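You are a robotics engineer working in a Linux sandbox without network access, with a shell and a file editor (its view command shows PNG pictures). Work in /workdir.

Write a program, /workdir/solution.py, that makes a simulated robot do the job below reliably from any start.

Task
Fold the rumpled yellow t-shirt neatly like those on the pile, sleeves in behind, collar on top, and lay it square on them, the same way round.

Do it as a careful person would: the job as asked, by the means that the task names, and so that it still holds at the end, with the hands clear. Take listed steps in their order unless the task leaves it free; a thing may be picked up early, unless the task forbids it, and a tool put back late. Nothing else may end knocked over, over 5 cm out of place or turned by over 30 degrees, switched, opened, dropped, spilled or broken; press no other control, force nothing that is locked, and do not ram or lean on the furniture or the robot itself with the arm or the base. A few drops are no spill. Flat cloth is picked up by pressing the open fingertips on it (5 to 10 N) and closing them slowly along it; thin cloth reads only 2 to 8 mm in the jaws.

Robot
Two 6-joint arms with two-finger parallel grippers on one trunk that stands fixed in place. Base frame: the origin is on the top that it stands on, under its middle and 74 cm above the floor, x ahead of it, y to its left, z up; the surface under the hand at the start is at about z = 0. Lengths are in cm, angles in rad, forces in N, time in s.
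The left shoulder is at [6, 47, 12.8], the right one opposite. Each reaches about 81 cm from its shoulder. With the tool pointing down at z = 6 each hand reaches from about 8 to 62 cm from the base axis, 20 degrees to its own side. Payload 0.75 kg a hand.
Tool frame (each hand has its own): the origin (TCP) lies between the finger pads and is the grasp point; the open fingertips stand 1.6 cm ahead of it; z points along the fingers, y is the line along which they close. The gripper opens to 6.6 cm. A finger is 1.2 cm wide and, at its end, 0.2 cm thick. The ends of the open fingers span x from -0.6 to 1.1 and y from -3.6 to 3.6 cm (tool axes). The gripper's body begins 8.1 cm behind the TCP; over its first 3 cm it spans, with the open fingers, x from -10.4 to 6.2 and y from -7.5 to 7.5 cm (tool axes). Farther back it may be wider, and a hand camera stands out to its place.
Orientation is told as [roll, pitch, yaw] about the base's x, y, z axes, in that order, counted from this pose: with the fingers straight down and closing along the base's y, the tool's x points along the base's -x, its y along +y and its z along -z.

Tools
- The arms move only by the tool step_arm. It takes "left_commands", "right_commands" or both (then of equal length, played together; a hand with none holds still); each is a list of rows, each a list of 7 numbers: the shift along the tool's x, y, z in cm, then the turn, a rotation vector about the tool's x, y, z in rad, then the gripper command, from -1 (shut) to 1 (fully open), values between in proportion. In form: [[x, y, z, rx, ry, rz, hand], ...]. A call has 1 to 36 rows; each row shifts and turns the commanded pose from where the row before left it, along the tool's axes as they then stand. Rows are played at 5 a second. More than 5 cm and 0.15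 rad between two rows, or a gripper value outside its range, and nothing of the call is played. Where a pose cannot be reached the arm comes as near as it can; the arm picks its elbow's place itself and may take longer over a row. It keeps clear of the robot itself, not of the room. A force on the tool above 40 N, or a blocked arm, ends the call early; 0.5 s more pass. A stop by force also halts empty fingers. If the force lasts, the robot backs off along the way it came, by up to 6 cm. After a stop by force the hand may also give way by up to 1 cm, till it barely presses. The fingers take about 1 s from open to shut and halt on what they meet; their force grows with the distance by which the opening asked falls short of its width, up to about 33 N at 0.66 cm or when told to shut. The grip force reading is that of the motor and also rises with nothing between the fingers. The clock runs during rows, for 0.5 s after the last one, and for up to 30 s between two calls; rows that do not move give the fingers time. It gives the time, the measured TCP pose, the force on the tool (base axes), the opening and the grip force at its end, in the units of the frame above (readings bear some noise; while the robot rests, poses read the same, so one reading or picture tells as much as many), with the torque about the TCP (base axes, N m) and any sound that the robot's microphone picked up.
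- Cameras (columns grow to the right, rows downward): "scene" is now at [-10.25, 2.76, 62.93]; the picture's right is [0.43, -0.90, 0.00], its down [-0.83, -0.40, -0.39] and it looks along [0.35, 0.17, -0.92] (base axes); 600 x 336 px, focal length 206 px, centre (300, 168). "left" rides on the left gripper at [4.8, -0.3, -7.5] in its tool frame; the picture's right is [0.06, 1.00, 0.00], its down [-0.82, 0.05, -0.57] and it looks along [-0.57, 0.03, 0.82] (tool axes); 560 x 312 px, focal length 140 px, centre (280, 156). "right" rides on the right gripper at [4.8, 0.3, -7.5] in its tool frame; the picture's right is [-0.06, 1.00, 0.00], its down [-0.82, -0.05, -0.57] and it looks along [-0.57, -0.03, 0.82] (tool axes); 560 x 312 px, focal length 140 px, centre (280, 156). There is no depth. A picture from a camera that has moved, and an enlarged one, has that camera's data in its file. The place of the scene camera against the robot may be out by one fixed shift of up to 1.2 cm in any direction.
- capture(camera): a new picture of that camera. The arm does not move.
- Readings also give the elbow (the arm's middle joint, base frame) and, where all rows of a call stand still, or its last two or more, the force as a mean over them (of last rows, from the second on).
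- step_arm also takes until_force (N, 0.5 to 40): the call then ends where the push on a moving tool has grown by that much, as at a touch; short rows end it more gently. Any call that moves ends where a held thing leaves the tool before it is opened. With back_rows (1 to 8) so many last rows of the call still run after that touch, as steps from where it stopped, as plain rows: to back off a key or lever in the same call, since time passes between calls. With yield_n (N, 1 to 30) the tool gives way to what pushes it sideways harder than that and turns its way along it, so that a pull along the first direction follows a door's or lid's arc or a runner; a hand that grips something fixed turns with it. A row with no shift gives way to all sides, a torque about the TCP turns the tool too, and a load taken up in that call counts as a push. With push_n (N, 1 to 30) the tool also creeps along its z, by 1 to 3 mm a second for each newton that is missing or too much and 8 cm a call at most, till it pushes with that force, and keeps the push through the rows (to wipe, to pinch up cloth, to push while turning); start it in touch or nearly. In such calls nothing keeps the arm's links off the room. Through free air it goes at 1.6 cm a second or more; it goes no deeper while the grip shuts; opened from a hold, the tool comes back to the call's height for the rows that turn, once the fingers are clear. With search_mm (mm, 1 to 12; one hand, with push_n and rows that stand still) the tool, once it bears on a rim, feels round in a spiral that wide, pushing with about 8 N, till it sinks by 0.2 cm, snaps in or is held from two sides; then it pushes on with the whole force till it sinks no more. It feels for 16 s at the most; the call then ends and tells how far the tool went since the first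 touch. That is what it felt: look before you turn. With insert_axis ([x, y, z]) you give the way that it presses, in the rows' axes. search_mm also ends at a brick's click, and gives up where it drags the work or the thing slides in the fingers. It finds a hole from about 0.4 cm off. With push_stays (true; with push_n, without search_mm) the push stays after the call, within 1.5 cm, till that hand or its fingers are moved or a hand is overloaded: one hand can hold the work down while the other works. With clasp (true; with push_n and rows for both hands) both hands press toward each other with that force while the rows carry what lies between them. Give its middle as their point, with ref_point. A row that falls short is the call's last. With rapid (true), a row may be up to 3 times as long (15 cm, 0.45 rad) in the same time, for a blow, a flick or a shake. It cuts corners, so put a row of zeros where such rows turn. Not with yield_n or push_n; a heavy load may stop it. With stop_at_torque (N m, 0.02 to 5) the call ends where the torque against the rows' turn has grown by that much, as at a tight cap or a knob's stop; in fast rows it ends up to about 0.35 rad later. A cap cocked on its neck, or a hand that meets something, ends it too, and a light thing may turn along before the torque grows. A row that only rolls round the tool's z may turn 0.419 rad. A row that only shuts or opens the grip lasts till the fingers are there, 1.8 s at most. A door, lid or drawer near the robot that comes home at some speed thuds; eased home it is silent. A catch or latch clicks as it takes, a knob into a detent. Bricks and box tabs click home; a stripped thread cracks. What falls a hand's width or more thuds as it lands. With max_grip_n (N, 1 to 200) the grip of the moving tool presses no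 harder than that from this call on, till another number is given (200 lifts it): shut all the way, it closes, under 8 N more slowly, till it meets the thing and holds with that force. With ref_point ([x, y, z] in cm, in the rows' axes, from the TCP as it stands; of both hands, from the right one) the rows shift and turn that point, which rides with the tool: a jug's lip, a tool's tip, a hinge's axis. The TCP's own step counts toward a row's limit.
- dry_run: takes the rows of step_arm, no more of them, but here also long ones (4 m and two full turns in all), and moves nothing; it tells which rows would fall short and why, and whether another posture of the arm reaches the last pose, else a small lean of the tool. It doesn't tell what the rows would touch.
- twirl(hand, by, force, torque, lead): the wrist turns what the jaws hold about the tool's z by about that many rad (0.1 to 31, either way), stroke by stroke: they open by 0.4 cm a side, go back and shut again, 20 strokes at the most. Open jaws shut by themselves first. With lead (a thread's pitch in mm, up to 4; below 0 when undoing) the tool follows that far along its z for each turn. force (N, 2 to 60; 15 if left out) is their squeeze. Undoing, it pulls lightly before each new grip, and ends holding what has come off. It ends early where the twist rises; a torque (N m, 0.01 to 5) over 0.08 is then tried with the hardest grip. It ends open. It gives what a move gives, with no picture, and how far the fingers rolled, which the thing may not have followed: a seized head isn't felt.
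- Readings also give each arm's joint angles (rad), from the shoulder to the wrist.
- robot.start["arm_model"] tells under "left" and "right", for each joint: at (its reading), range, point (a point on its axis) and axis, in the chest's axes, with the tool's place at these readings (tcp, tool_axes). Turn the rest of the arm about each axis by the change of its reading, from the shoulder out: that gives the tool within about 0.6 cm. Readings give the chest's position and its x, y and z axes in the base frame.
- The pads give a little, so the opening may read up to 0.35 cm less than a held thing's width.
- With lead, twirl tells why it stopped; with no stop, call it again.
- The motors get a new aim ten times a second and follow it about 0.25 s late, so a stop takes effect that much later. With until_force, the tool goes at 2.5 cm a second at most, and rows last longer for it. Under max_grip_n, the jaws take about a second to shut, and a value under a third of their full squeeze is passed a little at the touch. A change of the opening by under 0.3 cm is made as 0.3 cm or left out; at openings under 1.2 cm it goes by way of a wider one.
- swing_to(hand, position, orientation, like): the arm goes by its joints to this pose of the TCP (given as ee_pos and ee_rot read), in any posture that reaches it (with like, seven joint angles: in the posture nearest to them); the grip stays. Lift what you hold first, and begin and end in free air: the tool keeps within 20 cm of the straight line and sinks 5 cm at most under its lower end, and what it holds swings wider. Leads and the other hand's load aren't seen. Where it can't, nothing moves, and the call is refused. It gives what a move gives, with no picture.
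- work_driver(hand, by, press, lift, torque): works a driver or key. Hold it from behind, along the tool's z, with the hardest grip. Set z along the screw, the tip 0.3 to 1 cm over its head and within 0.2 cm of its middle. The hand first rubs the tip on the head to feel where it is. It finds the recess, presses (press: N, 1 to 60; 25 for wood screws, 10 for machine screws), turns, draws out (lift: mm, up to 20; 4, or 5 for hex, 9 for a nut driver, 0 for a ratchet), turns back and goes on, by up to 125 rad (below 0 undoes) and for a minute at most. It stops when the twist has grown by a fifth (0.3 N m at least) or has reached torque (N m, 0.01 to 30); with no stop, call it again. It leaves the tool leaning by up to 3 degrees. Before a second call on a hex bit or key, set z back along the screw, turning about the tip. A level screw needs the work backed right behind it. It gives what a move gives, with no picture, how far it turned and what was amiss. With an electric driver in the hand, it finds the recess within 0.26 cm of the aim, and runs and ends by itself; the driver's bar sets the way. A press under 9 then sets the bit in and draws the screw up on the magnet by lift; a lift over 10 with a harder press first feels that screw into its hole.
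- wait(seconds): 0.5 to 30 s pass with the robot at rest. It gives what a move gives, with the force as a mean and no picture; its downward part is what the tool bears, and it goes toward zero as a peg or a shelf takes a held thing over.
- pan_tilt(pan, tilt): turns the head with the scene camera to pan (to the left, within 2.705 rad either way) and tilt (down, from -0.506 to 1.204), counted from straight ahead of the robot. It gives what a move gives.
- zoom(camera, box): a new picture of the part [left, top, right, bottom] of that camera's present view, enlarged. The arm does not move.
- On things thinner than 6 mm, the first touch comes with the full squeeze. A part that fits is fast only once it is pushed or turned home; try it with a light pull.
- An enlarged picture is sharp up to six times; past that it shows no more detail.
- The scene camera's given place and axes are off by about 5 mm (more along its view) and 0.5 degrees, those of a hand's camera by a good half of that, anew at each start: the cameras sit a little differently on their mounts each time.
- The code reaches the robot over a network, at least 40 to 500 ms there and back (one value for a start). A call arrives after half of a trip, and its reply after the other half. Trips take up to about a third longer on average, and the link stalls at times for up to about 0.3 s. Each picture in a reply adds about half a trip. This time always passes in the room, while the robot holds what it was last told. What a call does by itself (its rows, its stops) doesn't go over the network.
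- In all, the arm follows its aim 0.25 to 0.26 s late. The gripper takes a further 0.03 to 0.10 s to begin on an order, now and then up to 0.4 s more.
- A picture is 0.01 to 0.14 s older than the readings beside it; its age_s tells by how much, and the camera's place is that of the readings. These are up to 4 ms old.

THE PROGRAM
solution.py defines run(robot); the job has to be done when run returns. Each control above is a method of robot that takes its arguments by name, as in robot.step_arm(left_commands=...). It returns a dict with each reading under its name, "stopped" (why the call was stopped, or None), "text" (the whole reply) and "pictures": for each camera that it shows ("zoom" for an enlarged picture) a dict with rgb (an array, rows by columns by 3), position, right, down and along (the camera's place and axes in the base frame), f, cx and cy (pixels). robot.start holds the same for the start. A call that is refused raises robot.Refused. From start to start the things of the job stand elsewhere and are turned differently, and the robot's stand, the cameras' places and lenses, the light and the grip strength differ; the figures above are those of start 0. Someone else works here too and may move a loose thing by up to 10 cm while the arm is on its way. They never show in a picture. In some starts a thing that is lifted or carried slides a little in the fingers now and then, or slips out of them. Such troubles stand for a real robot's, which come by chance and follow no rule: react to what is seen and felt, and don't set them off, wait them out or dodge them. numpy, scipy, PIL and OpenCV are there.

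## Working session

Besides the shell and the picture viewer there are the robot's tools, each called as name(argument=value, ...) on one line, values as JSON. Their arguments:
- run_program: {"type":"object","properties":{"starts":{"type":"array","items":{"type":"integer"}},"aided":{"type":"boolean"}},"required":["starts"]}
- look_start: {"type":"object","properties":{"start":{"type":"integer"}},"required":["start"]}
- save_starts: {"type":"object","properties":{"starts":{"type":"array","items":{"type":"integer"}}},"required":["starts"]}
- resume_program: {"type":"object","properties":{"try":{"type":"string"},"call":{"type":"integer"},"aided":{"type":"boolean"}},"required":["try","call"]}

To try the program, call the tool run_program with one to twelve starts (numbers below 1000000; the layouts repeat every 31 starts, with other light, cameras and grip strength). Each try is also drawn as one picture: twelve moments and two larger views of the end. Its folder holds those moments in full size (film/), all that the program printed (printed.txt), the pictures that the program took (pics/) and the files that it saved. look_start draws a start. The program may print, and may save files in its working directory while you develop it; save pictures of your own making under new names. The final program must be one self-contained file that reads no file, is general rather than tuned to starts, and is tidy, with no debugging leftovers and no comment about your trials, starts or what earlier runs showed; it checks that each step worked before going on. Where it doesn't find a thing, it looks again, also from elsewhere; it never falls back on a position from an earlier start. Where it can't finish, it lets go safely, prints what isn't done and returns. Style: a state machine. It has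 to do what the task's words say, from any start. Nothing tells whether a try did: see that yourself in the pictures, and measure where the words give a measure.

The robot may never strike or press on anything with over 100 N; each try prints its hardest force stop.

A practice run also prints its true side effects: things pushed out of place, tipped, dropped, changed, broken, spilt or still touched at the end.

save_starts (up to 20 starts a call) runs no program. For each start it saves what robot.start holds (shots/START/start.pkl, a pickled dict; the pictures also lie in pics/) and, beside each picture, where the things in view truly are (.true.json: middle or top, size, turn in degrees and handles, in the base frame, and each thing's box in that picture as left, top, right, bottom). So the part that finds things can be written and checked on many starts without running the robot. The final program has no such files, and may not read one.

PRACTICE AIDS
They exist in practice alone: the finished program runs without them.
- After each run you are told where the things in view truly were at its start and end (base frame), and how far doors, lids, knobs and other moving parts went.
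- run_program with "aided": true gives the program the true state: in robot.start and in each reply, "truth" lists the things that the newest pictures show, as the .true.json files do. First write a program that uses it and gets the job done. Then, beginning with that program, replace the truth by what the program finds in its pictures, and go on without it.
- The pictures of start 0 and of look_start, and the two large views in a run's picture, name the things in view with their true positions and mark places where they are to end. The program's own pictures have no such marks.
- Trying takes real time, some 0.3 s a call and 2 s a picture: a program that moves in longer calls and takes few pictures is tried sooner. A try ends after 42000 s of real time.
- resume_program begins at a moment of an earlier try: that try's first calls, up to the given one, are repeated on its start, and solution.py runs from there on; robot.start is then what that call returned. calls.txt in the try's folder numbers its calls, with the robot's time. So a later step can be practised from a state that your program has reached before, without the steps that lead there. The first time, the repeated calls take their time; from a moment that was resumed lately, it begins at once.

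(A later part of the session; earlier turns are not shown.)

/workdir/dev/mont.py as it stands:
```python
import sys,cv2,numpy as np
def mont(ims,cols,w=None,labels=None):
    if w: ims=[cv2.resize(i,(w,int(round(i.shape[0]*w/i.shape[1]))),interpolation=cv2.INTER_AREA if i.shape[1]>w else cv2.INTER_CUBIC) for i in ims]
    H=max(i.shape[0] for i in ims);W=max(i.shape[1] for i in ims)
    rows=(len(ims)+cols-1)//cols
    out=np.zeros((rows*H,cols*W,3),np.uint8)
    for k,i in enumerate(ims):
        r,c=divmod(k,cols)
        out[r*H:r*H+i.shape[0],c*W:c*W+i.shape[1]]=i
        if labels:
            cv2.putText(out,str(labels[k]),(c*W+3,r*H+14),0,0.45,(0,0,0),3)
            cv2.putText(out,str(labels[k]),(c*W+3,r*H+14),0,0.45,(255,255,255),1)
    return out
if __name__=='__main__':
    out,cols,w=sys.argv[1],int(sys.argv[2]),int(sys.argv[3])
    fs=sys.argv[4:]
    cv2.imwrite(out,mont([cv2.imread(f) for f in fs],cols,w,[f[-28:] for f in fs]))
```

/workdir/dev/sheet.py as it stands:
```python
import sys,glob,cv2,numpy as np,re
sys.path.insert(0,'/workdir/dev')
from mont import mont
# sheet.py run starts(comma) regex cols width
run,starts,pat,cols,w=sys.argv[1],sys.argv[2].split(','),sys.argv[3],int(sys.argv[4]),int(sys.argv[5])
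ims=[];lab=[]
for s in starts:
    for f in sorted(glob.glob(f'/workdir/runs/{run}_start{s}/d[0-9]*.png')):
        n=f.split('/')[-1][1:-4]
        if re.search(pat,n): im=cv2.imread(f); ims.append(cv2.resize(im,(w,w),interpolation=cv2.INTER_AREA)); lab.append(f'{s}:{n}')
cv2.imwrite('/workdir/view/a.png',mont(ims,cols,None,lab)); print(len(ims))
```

View /workdir/view/a.png

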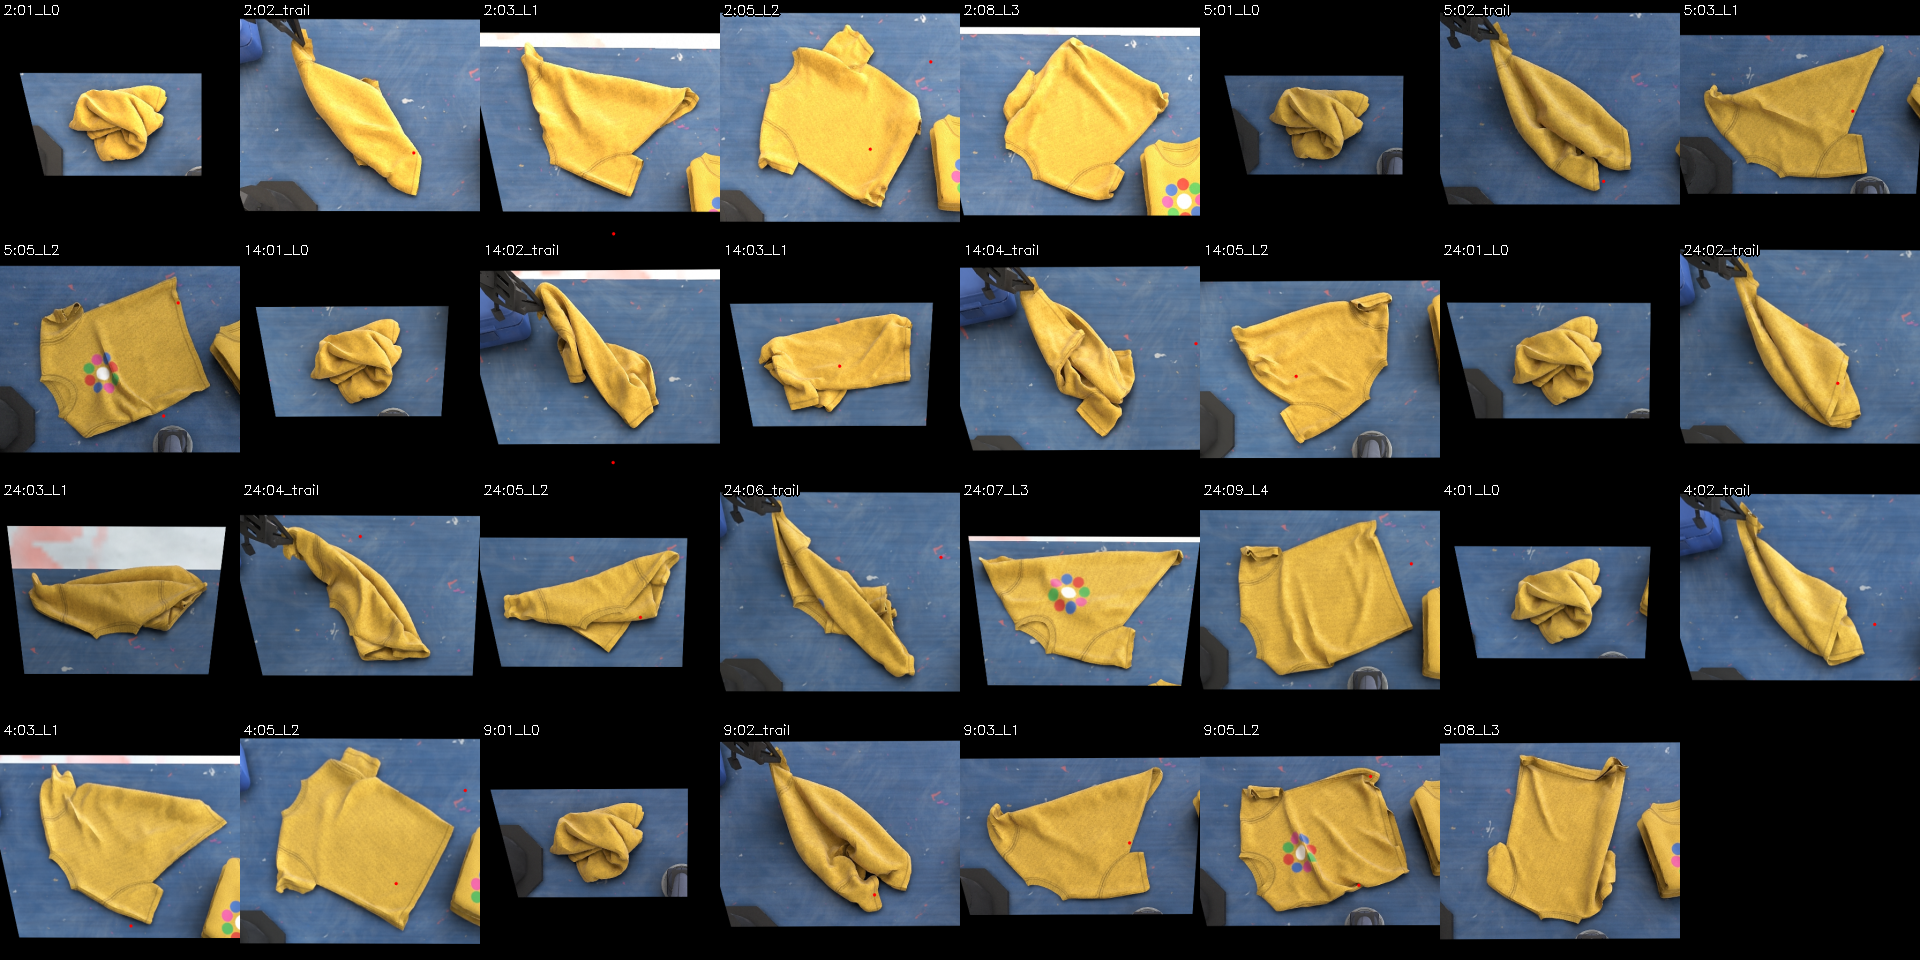

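```bash
cd /workdir; python dev/sheet.py 010 2,5,24,4,9,15,25,21,28,11 'laid' 8 240
```

```text
23
```

View /workdir/view/a.png

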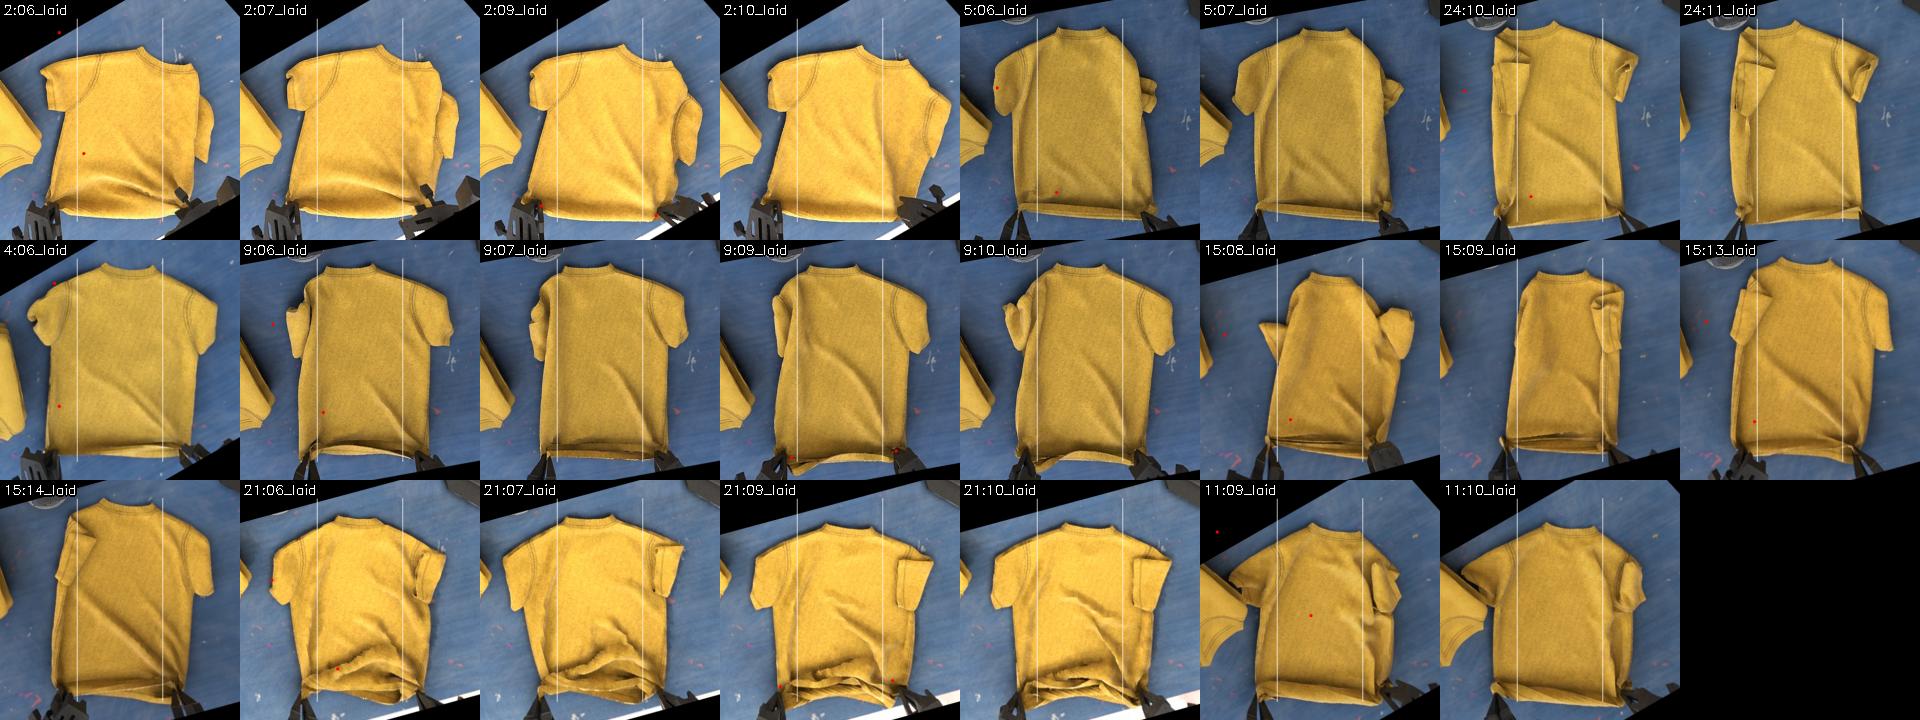

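```bash
cd /workdir; python dev/sheet.py 010 5,4,15 'flat|half|_h-?1|_s-?1|packet|above|onpile|end' 8 240
```

```text
23
```

View /workdir/view/a.png

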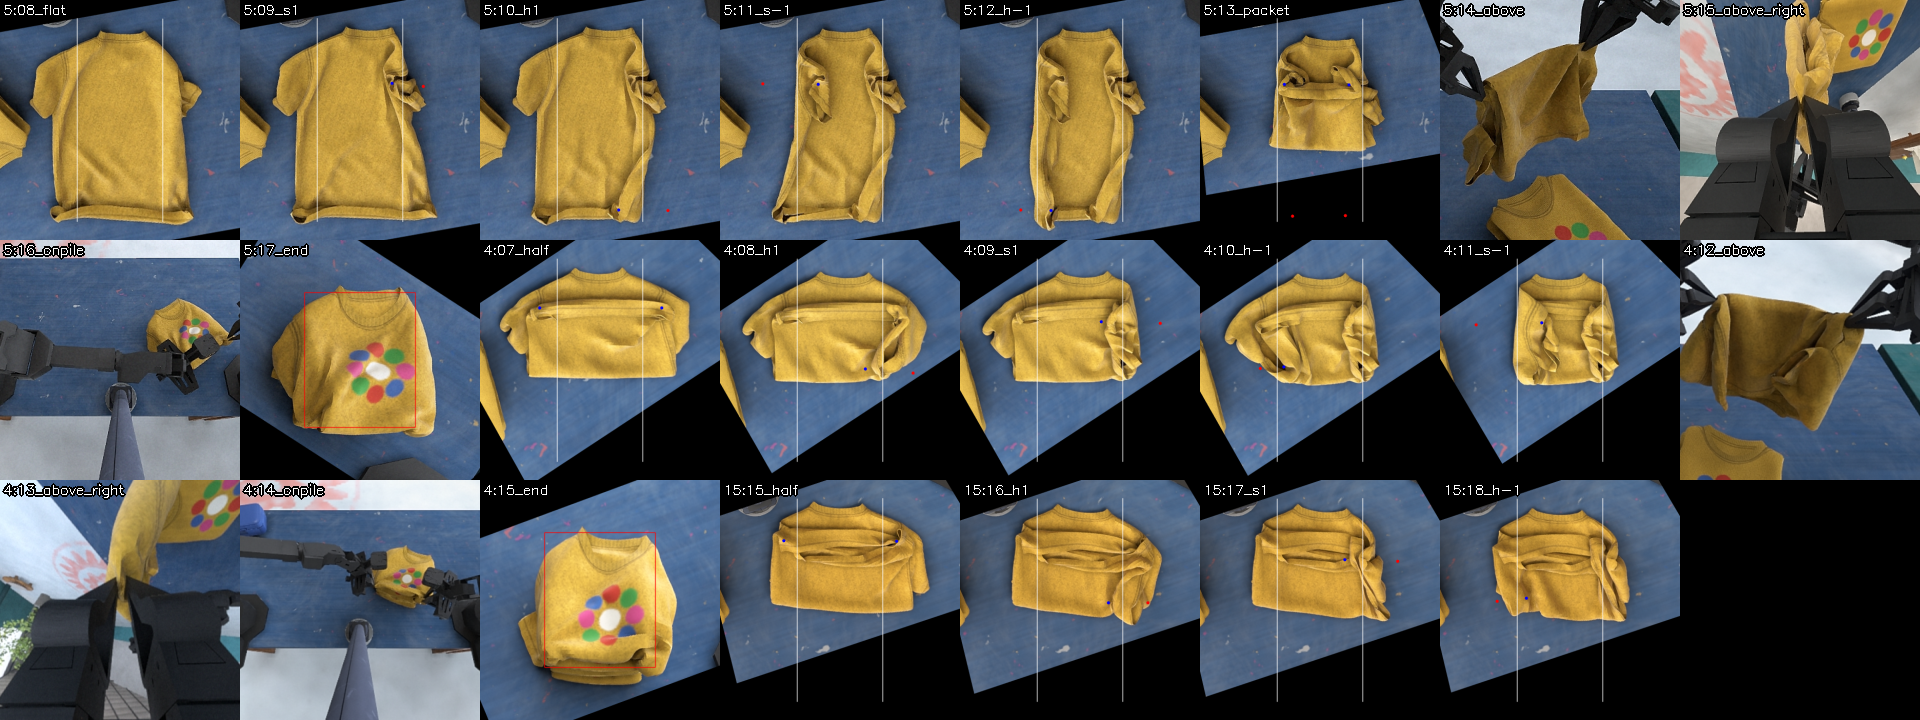

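```bash
cd /workdir; python dev/sheet.py 010 5 'flat|_h-?1|_s-?1|packet' 3 468; grep -A40 "look flat" runs/010_start5/log.txt | sed -e 's/F=\[[^]]*\]//g' | cut -c1-200; which gcc g++ cc clang tcc rustc go; python -c "import numba" ; pip list 2>/dev/null
```

```text
6
[60] 145s look flat area=1181 ([[48.2, 19.5, 2.2], [44.0, -8.5, 2.3], [18.2, -3.6, 0.1], [23.7, 27.4, 0.1]], [9.9, 12.9, 0.2], 0.76, 3.4)
   edges 2:-15.0,15.8 10:-14.3,14.8 18:-14.5,14.0 24:-18.7,15.3 30:-18.5,16.2 36:-14.7,11.3 40:-5.9,7.2 v [ 0.1 40.6]
   plan s1 cost 0.2 {'left': [(-13, 0), (-12, 0)]}
[66] 163s/2781 pinch s1 | l [23.4 24.3  0.4] e=[ 0.6 -0.4  0.6] w=0.38
   flap s1 g=1 W=9.3 rise=0.8 brush=3 edge=[15.4 30.1] put=[ 7. 30.] z=1.6
[73] 173s look s1 area=1114 ([[48.3, 20.3, 2.4], [44.4, -7.9, 3.0], [18.2, -3.6, 0.1], [21.4, 21.1, 3.3]], [9.4, 14.5, 0.2], 0.72, 4.3)
   edges 2:-14.7,16.7 10:-13.9,14.5 18:-13.8,12.4 24:-17.7,13.4 30:-17.8,12.3 36:-14.4,9.6 40:-7.0,8.4 v [ 0.5 41.4]
   plan h1 cost 0.0 {'left': [(-11, 0), (-11, 0)]}
[76] 186s/3131 pinch h1 | l [50.  20.6  0.4] e=[ 0.5 -0.2  0.6] w=0.35
   flap h1 g=1 W=8.2 rise=0.8 brush=3 edge=[16.2  2.6] put=[4.1 2.5] z=1.5
[83] 200s look h1 area=1045 ([[46.4, 8.2, 1.2], [44.6, -7.3, 2.8], [18.2, -3.6, 0.1], [21.6, 21.4, 3.2]], [9.4, 14.5, 0.2], 0.68, 4.4)
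   edges 2:-14.8,9.1 10:-14.0,10.1 18:-13.8,11.9 24:-17.7,14.1 30:-17.8,12.5 36:-14.7,9.7 40:-7.0,8.5 v [ 0.3 41.4]
   plan s-1 cost 0.3 {'left': [(-13, 0), (-17, 0)]}
[86] 214s/3573 pinch s-1 | l [17.4 -5.6  0.6] e=[ 0.7 -0.   0.6] w=0.38
   flap s-1 g=-1 W=9.3 rise=1.0 brush=0 edge=[-17.7  30. ] put=[-4.7 29.7] z=1.5
[92] 223s look s-1 area=877 ([[46.4, 8.2, 1.2], [46.1, -6.3, 2.3], [19.6, 4.6, 1.3], [21.6, 21.4, 3.2]], [9.7, 13.9, 0.2], 0.57, 4.4)
   edges 2:-14.6,9.1 10:-12.0,10.1 18:-9.9,11.9 24:-9.7,13.9 30:-9.5,12.5 36:-9.1,9.6 40:-6.4,8.2 v [ 0.1 41.1]
   plan h-1 cost 0.4 {'right': [(-9, 0), (-5, 24)]}
[95] 231s/3791 pinch h-1 | r [45.1 -6.6  0.2] e=[ 0.4 -0.1  0.6] w=0.32
   flap h-1 g=-1 W=8.2 rise=1.0 brush=0 edge=[-14.3   2.5] put=[-6.3  2.4] z=1.4
[102] 241s look h-1 area=839 ([[46.5, 7.7, 1.1], [46.8, 0.2, 3.7], [19.7, 4.4, 1.4], [21.8, 21.2, 3.2]], [9.7, 13.9, 0.2], 0.55, 4.6)
   edges 2:-9.8,8.7 10:-10.6,9.7 18:-10.5,11.6 24:-9.8,14.0 30:-9.5,12.3 36:-9.0,9.5 40:-6.4,8.0 v [-0.2 41. ]
   plan half cost 1.2 {'left': [(-99, 35), (-97, 36)], 'right': [(78, 35), (76, 36)]}
[105] 252s/4115 pinch half | l [49.5 11.2  0.9] e=[ 0.4 -0.3  0.6] w=0.49 | r [47.6  0.   0.4] e=[ 0.5 -0.4  0.6] w=0.42
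[107] 257s/4250 halved | l [21.7 17.1  2. ] e=[ 0.7 -0.6 -0.1] w=0.49 | r [19.2  3.3  1.8] e=[ 0.7 -0.9 -0.7] w=0.42
[112] 264s look packet area=491 ([[18.4, 13.7, 1.3], [17.0, 5.0, 3.2], [20.5, 4.2, 0.9], [23.2, 21.2, 2.6]], [11.5, 14.2, 0.2], 0.32, 4.9)
   edges 18:-10.9,11.8 24:-10.0,13.4 30:-9.3,10.6 36:-8.5,8.7 40:-3.5,-1.0 v [15.3 39.3]
   packet 15.300474327487494 39.26586998414419 1.2244920503774388 11.759195194437218
   plan packet cost 1.3 {'left': [(-100, 25), (-99, 24), (-61, 48), (-68, 36)], 'right': [(82, 25), (75, 24), (112, 24), (108, 24)]}
[115] 278s/4572 pinch packet | l [34.7 17.9  0.6] e=[ 0.5 -0.4  0.6] w=0.38 | r [31.   2.   0.9] e=[ 0.2 -0.3  0.6] w=0.63
[116] 282s/4668 lifted | l [19.  21.4 21.7] e=[ 0.5 -0.3 -0.2] w=0.35 q=[ 0.9 -0.5  2.1  0.2  1.2 -0.8]  | r [15.4  3.2 19.9] e=[ 0.2 -0.5 -2.1] w=0.49 q=[1.4 0.3 1.3 0.1 1.2 0. ] 
[117] 286s/4749 above | l [29.8 -6.6 31. ] e=[ 0.4 -0.1 -0.9] w=0.35 q=[ 1.   0.4  1.   0.4  1.1 -0.1]  | r [ 39.2 -22.2  31.6] e=[-0.2 -0.3 -0.3] w=0.49 q=[ 0.4  0.2  1.   0.4  1.9 -1.4] 
[124] 296s/4935 onpile | l [  8.2 -20.3   8. ] e=[ 1.   0.  -1.3] w=0.35 q=[ 1.6  0.8  0.8 -0.3  0.9  0.5]  | r [ 18.4 -35.8   8.2] e=[ 0.5 -0.6 -0.1] w=0.49 q=[ 0.2 -0.6  2.6  0.4  1.2 -1.9] 
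END {'name': 'yellow t-shirt', 'centre': [20.8, -24.6, 6.9], 'corners': [[37.5, -21.6, 5.5], [25.0, -9.5, 5.7], [7.8, -20.2, 6.7], [19.2, -39.0, 6.7]], 'top_z': 10.8, 'own_corners': [[19.3, -14.7, 7.8
 [ 9.6 -0.6]
 [10.4  1.3]
 [-9.7  0.7]
 [ 2.6 11.9]]which: no gcc in (/usr/local/sbin:/usr/local/bin:/usr/sbin:/usr/bin:/sbin:/bin)
which: no g++ in (/usr/local/sbin:/usr/local/bin:/usr/sbin:/usr/bin:/sbin:/bin)
which: no cc in (/usr/local/sbin:/usr/local/bin:/usr/sbin:/usr/bin:/sbin:/bin)
which: no clang in (/usr/local/sbin:/usr/local/bin:/usr/sbin:/usr/bin:/sbin:/bin)
which: no tcc in (/usr/local/sbin:/usr/local/bin:/usr/sbin:/usr/bin:/sbin:/bin)
which: no rustc in (/usr/local/sbin:/usr/local/bin:/usr/sbin:/usr/bin:/sbin:/bin)
which: no go in (/usr/local/sbin:/usr/local/bin:/usr/sbin:/usr/bin:/sbin:/bin)
Traceback (most recent call last):
  File "<string>", line 1, in <module>
    import numba
ModuleNotFoundError: No module named 'numba'
```

View /workdir/view/a.png

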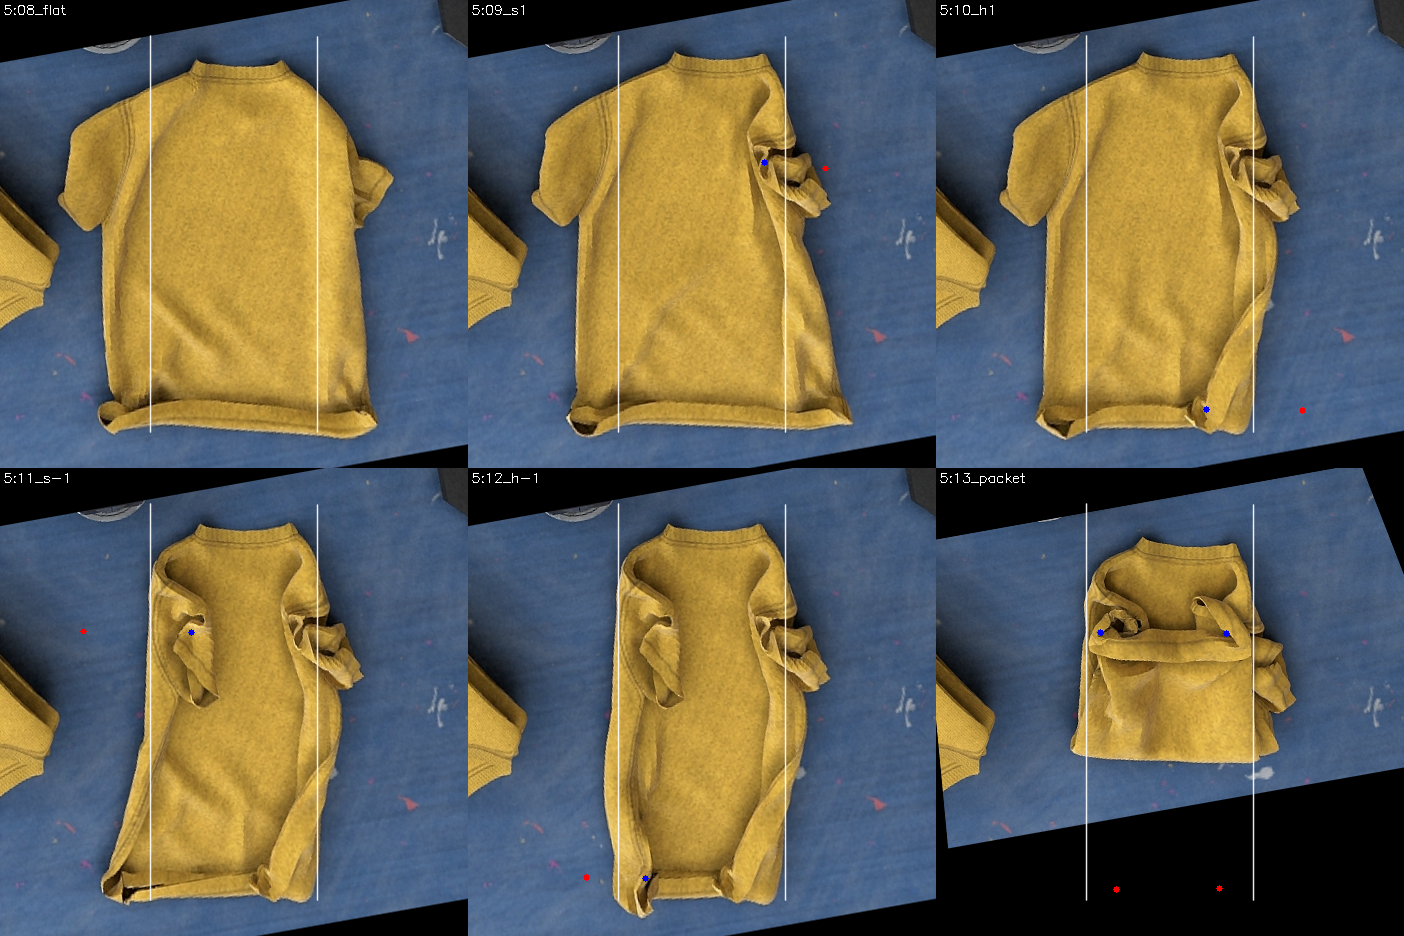

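```bash
cd /workdir; python dev/sheet.py 010 15,25,21,28,0,11 'L\d|trail|setback' 10 192; tail -32 runs/010_start0/log.txt | grep -v edges| sed -e 's/F=\[[^]]*\]//g' | cut -c1-200 | tail -14; sed -n 26,32p runs/010_start14/log.txt | cut -c1-260
```

```text
56
[86] 199s look L5 area=891 ([[66.2, 24.3, -3.0], [44.3, 6.5, 0.6], [61.1, -22.9, 0.8], [36.9, 13.4, 0.5]], [45.3, -11.3, 0.2], 0.58, 3.3)
   hems [6.4, 17.9, 18.4]
   fits [(False, 0.98), (False, 0.98), (False, 1.41), (False, 1.76), (True, 2.34)]
   side [35.4, 31.0, 2015.0, 2441.7]
   plan side cost 6.1 {'left': [(-74, 40), (10, 84), (32, 48)], 'right': [(21, 50), (71, 48), (47, 24)]}
[89] 219s/3847 pinch side | l [66.7 19.3 -0.1] e=[1.4 0.  0.6] w=0.24 | r [42.  14.9  1.2] e=[0.2 1.5 0.6] w=0.27
[90] 224s/3974 hang | l [52.7 -9.7 33.2] e=[ 0.  -1.1 -1.3] w=0.24 q=[ 0.9  0.6  0.9 -0.   0.2  1.1]  | r [ 62.6 -35.   33.3] e=[-0.   1.  -1.2] w=0.27 q=[ 0.1  0.3  1.   0.3  1.1 -1.2] 
[97] 235s look L6 area=924 ([[14.6, -22.2, 0.2], [32.9, -17.3, 2.4], [57.5, -29.5, 1.1], [23.2, -50.3, 0.3]], [48.0, -44.8, 0.2], 0.67, 4.3)
   hems [np.float64(11.7), np.float64(21.0), np.float64(21.1)]
   fits [(False, 0.85), (False, 0.86), (False, 0.86), (False, 1.21), (True, 2.56)]
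   side [41.1, 39.2]
   plan side cost 12.6 {'left': [(-68, 45), (-30, 84), (32, 48)], 'right': [(13, 0), (6, 48), (2, 24)]}
[100] 253s/4431 pinch side | l [ 15.4 -26.7   0.9] e=[ 0.2 -1.   0.6] w=0.3 | r [ 25.8 -49.4   0.2] e=[0.9 1.  0.6] w=0.42
[101] 257s/4505 hang | l [52.6 -9.4 33.4] e=[-0.  -1.  -1.1] w=0.27 q=[ 0.9  0.6  0.9 -0.1  0.2  0.4]  | r [ 63.  -35.3  34.1] e=[ 0.4  0.8 -0.4] w=0.39 q=[ 0.1  0.3  0.9  0.3  1.2 -0. ] 
   hems [5.6, 18.4, 19.0]
   fits [(False, 1.18), (False, 1.45), (False, 1.65), (False, 1.65), (True, 2.33)]
   side [26.7, 25.0]
   plan side cost 1.4 {'left': [(-99, 0), (-56, 36), (-63, 12)], 'right': [(131, 35), (120, 24), (108, 12)]}
[48] 126s/2380 pinch side | l [32.  35.   0.1] e=[ 0.5 -0.7  0.6] w=0.29 | r [ 4.2 21.   0.2] e=[1.2 0.6 0.6] w=0.26
[49] 131s/2476 hang | l [42.5  9.7 34.3] e=[ 0.   0.2 -0.2] w=0.26 q=[ 0.8  0.2  1.   0.1  1.3 -0.2] F=[-7.2  7.8 -7.5] | r [ 31.  -21.8  33.5] e=[-0.   0.3 -1. ] w=0.26 q=[ 0.5 -0.   1.3  0.4  1.8 -1.4] F=[5.3 3.7 4.3]
[51] 135s/2555 SETBACK the left hand fell short of its pose | l [ 8.6 21.4  5.3] e=[0. 0. 0.] w=0.26 q=[ 1.6 -0.3  2.5 -0.2  0.8  0.7] F=[ 1.2 -1.2  3.8] | r [ -0.5 -10.5   6.1] e=[ 6.1 -2.1  4.6] w=0.26 q=[ 1.8  0.   2.1 -0.2  0.8  0. ] F=[ 2.7 -6.7 -1.7]
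```

View /workdir/view/a.png

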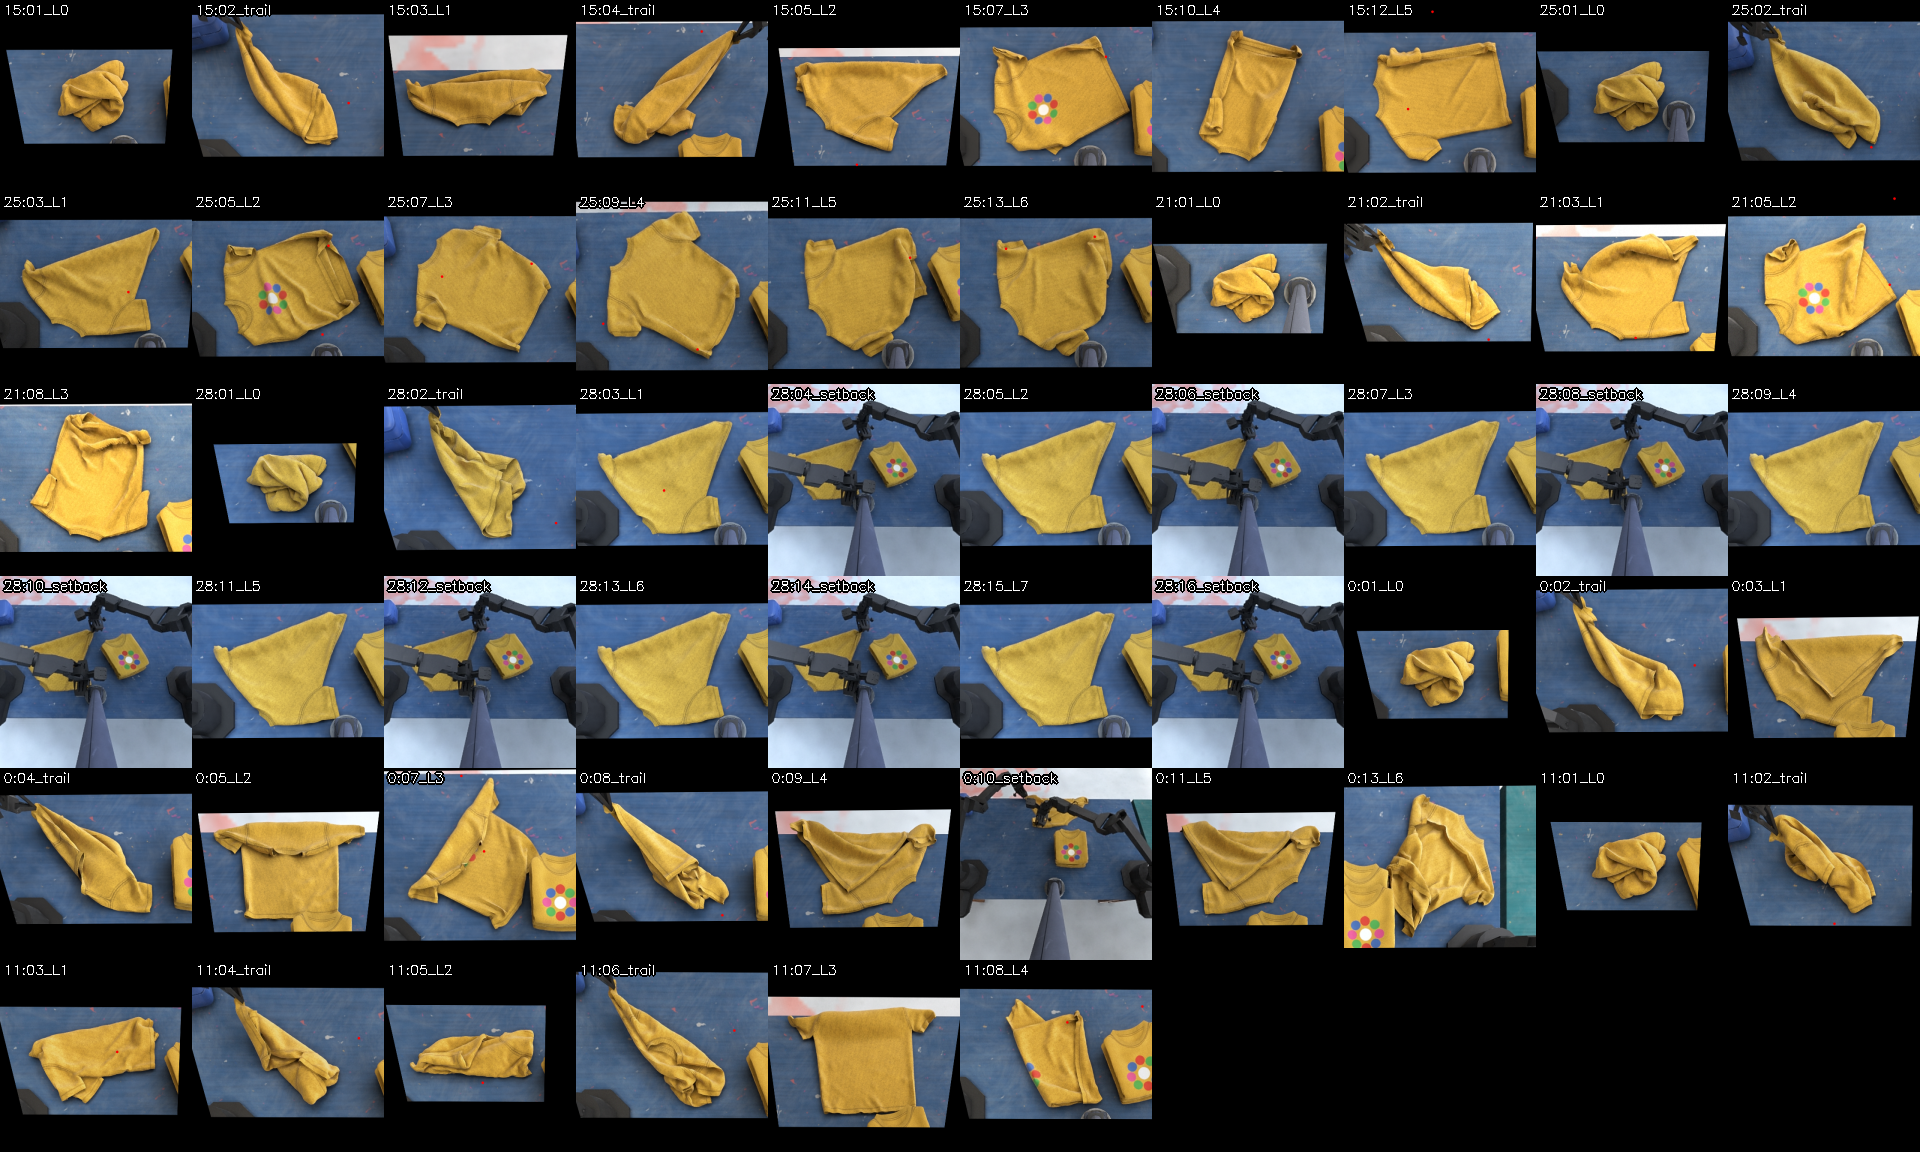

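```bash
cd /workdir; sed -n 13,22p runs/010_start28/log.txt | sed -e 's/F=\[[^]]*\]//g' | cut -c1-420; python - <<'E'
import pickle
s=pickle.load(open('shots/0/start.pkl','rb'))
for k,j in s['arm_model']['left'].items(): print(k,j)
E
sed -n 36,42p runs/010_start28/calls.txt | cut -c1-200; grep -h "^cal" runs/010_start*/log.txt | cut -c1-50
```

```text
[29] 52s look L1 area=1022 ([[18.4, 16.2, 0.3], [38.8, 0.1, 0.9], [4.3, 3.9, 0.9], [26.0, 39.2, 0.3]], [6.4, 29.1, 0.2], 0.66, 3.0)
   hems [11.2, 14.4, 85.2]
   fits [(False, 1.18), (False, 1.24), (False, 1.82), (False, 1.81), (True, 2.5)]
   side [43.2, 44.7, 4.6, 2.2]
   plan side cost 1.5 {'right': [(112, 10), (28, 60), (47, 24)], 'left': [(-99, 10), (-119, 60), (-83, 24)]}
[36] 74s/1369 SETBACK the fingers caught no cloth | l [6.1 5.6 2.1] e=[ 0.2  0.7 -0.6] w=0.0 q=[ 1.6  0.3  1.9  0.   0.8 -0.2]  | r [37.4  2.5 -0.2] e=[-0.1 -0.2  0.6] w=0.32 q=[ 1.   0.9  0.9  0.1  1.3 -1. ] 
time: 73.5
left_ee_pos: [6.08, 5.55, 3.67]
left_ee_rot: [0.008, -0.153, -1.745]
left_ft_force: [0.0, 5.9, 1.9]
at [0.50475, -0.2515, 0.0, 1.44199, 0.0, 1.9703, 0.5037]
range [[-3.05433, 3.05433], [-1.81514, 1.22173], [0.0, 0.0], [0.03491, 3.10669], [-3.05433, 3.05433], [-1.8326, 2.19911], [-3.05433, 3.05433]]
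point [[6.0, 47.0, -4.8], [6.0, 47.0, 0.0], [6.0, 47.0, 0.0], [4.51, 47.82, 30.54], [20.77, 38.84, 37.97], [28.89, 34.35, 41.68], [28.72, 34.45, 31.21]]
axis [[0.0, 0.0, -1.0], [0.4837, 0.8753, 0.0], [0.0, 0.0, 0.0], [0.4837, 0.8753, 0.0], [-0.8127, 0.4491, -0.3713], [0.4836, 0.8753, 0.0], [0.0168, -0.0093, 0.9998]]
slides [False, False, False, False, False, False, False]
tcp [28.57, 34.54, 21.71]
tool_axes [[-0.9999, 0.0003, 0.016], [0.0005, 1.0, 0.0093], [-0.016, 0.0093, -0.9998]]
36 73.5 s step_arm
37 73.7 s capture
38 75.2 s step_arm
39 76.5 s step_arm
40 80.1 s step_arm
41 80.3 s capture
42 80.6 s zoom
cal 4 [-0.2 -0.2 -0.6] 0.339813826223198 [np.float
cal 4 [-1.   0.2  0.1] 0.2399486343708046 [np.floa
cal 4 [-0.6 -0.3  0.1] 0.18792479106133783 [np.flo
cal 4 [-0.4 -0.1 -0. ] 0.31545822375280325 [np.flo
cal 4 [-0.5 -0.4  0.8] 0.2222713807518606 [np.floa
cal 4 [ 0.  -0.4 -0.2] 0.3113947472934298 [np.floa
cal 4 [-0.4  0.1 -0.2] 0.07548067594740727 [np.flo
cal 4 [0.1 0.5 0.5] 0.24019033020259256 [np.float6
cal 4 [-0.7  0.3  0. ] 0.11037775430465988 [np.flo
cal 4 [-0.8 -0.4  0.5] 0.3227848462038291 [np.floa
cal 4 [-0.5  0.1  0.8] 0.21100571358015938 [np.flo
cal 4 [-0.5  0.4 -0. ] 0.24355514181959384 [np.flo
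```

```bash
cd /workdir; cat dev/draw.py dev/mkset.py dev/layouts.py | cut -c1-260; ls runs/010_start28/ | head -30; ls runs/010_start28/pics | head -20
```

```text
import numpy as np, cv2, json
from sol import *
def loadview(f,corr=np.zeros(6)):
    d=json.load(open(f[:-4]+'.json')); d['rgb']=cv2.imread(f)[...,::-1].copy(); return View(d,corr)
class Canvas:
    def __init__(S,view,c,half=32,ppc=7,z=0.4,frame=None):
        S.f=frame or Frame(c,0); S.half=half; S.ppc=ppc
        t=(np.arange(2*half*ppc)+.5)/ppc-half
        S.im=view.sample(view.rgb,at_height(S.f.world(np.stack(np.meshgrid(t,-t),-1)),z))[...,::-1].copy()
    def px(S,p): l=S.f.local(p); return np.round(np.stack([l[...,0]+S.half,S.half-l[...,1]],-1)*S.ppc-.5).astype(np.int32)
    def line(S,p,col,closed=True): cv2.polylines(S.im,[S.px(np.array(p))],closed,col,1,cv2.LINE_AA)
    def dot(S,p,col,r=3):
        for q in np.atleast_2d(S.px(np.array(p))): cv2.circle(S.im,tuple(map(int,q)),r,col,-1)
    def text(S,t,row=0):
        for c,w in(((0,0,0),3),((255,255,255),1)): cv2.putText(S.im,t,(3,S.im.shape[0]-6-15*row),0,0.42,c,w)
    def fit(S,f,col=(0,0,255)):
        S.line(f.world(resampled(OUTLINE,0.7)),col); S.dot(f.world(NECK),col)
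import sys,re,glob,pickle,os; sys.path.insert(0,'/workdir/dev')
from draw import *
def pics_by_call(d):
    calls=[l.split() for l in open(d+'/calls.txt') if l.strip()]; calls=[int(c[0]) for c in calls if c[-1] in('capture','zoom')]
    fs=[f for f in sorted(glob.glob(d+'/pics/*.png')) if not os.path.basename(f).startswith('000')]
    assert len(fs)==len(calls),(d,len(fs),len(calls)); return dict(zip(calls,fs))
if __name__=='__main__':
  out=[]
  for d in sorted(glob.glob(f'/workdir/runs/{sys.argv[1]}_start*')):
    L=open(d+'/log.txt').read().split('\n'); c=np.zeros(6); c[:3]=[float(x) for x in re.findall(r'\[(.*)\]',L[0])[0].split()][:3]
    P=pics_by_call(d)
    for l in L:
        m=re.match(r'\[(\d+)\] \d+s look (\w+) area=\d+ (.*)',l)
        if not m or not re.match(r'L\d',m[2]): continue
        n=int(m[1]); z=P[n]; s=P[n-1]
        E=Eyes(None); E.correction=c; E.overview=loadview(s,c); E.find_pile(); E.close_up=lambda *a:loadview(z,c)
        out.append((d.split('start')[1]+m[2],E.find_shirt(),eval(m[3]),E.pile))
  pickle.dump(out,open(f'/workdir/dev/set{sys.argv[1]}.pkl','wb')); print(len(out))
import json,numpy as np,cv2,sys
sys.path.insert(0,'/workdir/dev')
from lib import *
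def layout(s):
    T={}
    for c in ('scene','left','right'):
        for th in json.load(open(f'/workdir/shots/{s}/pics/000_{c}.true.json'))['things']: T[th['name']+str(round(th['centre'][2]))]=th
    p=[t for t in T.values() if t['name'].startswith('folded')]
    pile=(p[0]['centre'][:2],p[0]['yaw']) if p else ([2.0,21.5],75.)
    far={1:35,3:40,10:40,18:35,23:40}.get(s)
    box=None
    if far is None:
        b=[t for t in T.values() if t['name'].startswith('lunch')]; w=[t for t in T.values() if t['name'].startswith('water')]
        box=np.array(b[0]['centre'][:2]) if b else np.array(w[0]['centre'][:2])+[0,142] if w else np.array([53,52.])
        far=round(box[0])+12
    return pile,far,box
def clearance(s,P):
    (pc,yaw),far,box=layout(s)
    def rect(c,a,h):
        d=P-np.array(c); l=np.stack([d@[np.cos(a),np.sin(a)],d@[-np.sin(a),np.cos(a)]],-1); q=np.abs(l)-h
        return np.linalg.norm(np.maximum(q,0),axis=-1)+np.minimum(q.max(-1),0)
    d=np.minimum(rect(pc,np.radians(yaw),[9.7,11.7]),np.linalg.norm(P,axis=-1)-5)
    for y in(47,-47): d=np.minimum(d,np.minimum(np.linalg.norm(P-[6,y],axis=-1)-10.5,rect([-5,y],0,[8,7])))
    if box is not None: d=np.minimum(d,rect(box,np.radians(-78),[10.5,7]))
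    return d,np.minimum(far-P[...,0],P[...,0]-(far-70))
if __name__=='__main__':
    body=np.array([(u,v) for u in(-15.3,15.3) for v in np.linspace(0,38,9)]+[(u,v) for u in np.linspace(-10,10,5) for v in (0,22,43)])
    slv=np.array([(k*u,v) for k in(-1,1) for u,v in((24.5,33),(18.8,24.5),(19,36.5),(21.6,28.8))])
    X,Y,A=np.meshgrid(np.arange(0,50,1.5),np.arange(-40,40,1.5),np.radians(np.arange(-180,180,6)),indexing='ij'); X,Y,A=X.ravel(),Y.ravel(),A.ravel()
    V=np.stack([np.cos(A),np.sin(A)],-1);U=np.stack([np.sin(A),-np.cos(A)],-1)
    def W(q): q=np.array(q,float); return np.stack([X,Y],-1)[:,None]+q[None,:,:1]*U[:,None]+(q[None,:,1:]-22)*V[:,None]
    def r(side,q): return np.linalg.norm(W(q)-SH[side][:2],axis=-1)
    far=np.cos(A)>0; k=np.where(far,1,-1)
    lay=np.where(far,np.maximum(r('left',[(-12,39),(-12,0)]).max(1),r('right',[(12,39),(12,0)]).max(1)),np.maximum(r('left',[(12,39),(12,0)]).max(1),r('right',[(-12,39),(-12,0)]).max(1)))
    two=0
    for g in(-1,1):
        a=[(g*23,32),(-g*4,32)];b=[(g*14,1.5),(g*5,1.5)]
        two=np.maximum(two,np.minimum(np.maximum(r('left',a).max(1),r('right',b).max(1)),np.maximum(r('left',b).max(1),r('right',a).max(1))))
    for s in (1,3,10,18,23,19,21,28,29):
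        ob,eb=clearance(s,W(body)); lo=np.stack([np.abs(-X*U[:,0]-Y*U[:,1])-15.3,np.abs(-X*V[:,0]-Y*V[:,1])-21.5],-1); ob=np.minimum(ob,(np.linalg.norm(np.maximum(lo,0),axis=1)+np.minimum(lo.max(1),0)-5)[:,None]); os_,es=clearance(s,W(slv))
        c=np.minimum(np.minimum(ob.min(1),eb.min(1)),np.minimum(os_.min(1),es.min(1)+2))
        o=f'{s:2d} '
        for nm,m in(('far',far),('near',~far)):
            for t,rr in(('1h',lay),('2h',np.maximum(lay,two-2))):
                sc=np.where(m,np.minimum(c,(70-rr)/1.5),-99); i=sc.argmax()
                o+=f'| {nm}{t} {sc[i]:5.1f} ({X[i]:3.0f},{Y[i]:3.0f},{np.degrees(A[i]):4.0f}) '
        print(o)
calls.txt
d01_L0.png
d02_trail.png
d03_L1.png
d04_setback.png
d05_L2.png
d06_setback.png
d07_L3.png
d08_setback.png
d09_L4.png
d10_setback.png
d11_L5.png
d12_setback.png
d13_L6.png
d14_setback.png
d15_L7.png
d16_setback.png
film
film.png
log.txt
pics
printed.txt
solution.py
000_left.json
000_left.png
000_right.json
000_right.png
000_scene.json
000_scene.png
003_scene.json
003_scene.png
005_zoom.json
005_zoom.png
006_zoom.json
006_zoom.png
009_zoom.json
009_zoom.png
010_zoom.json
010_zoom.png
012_scene.json
012_scene.png
013_scene.json
013_scene.png
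```

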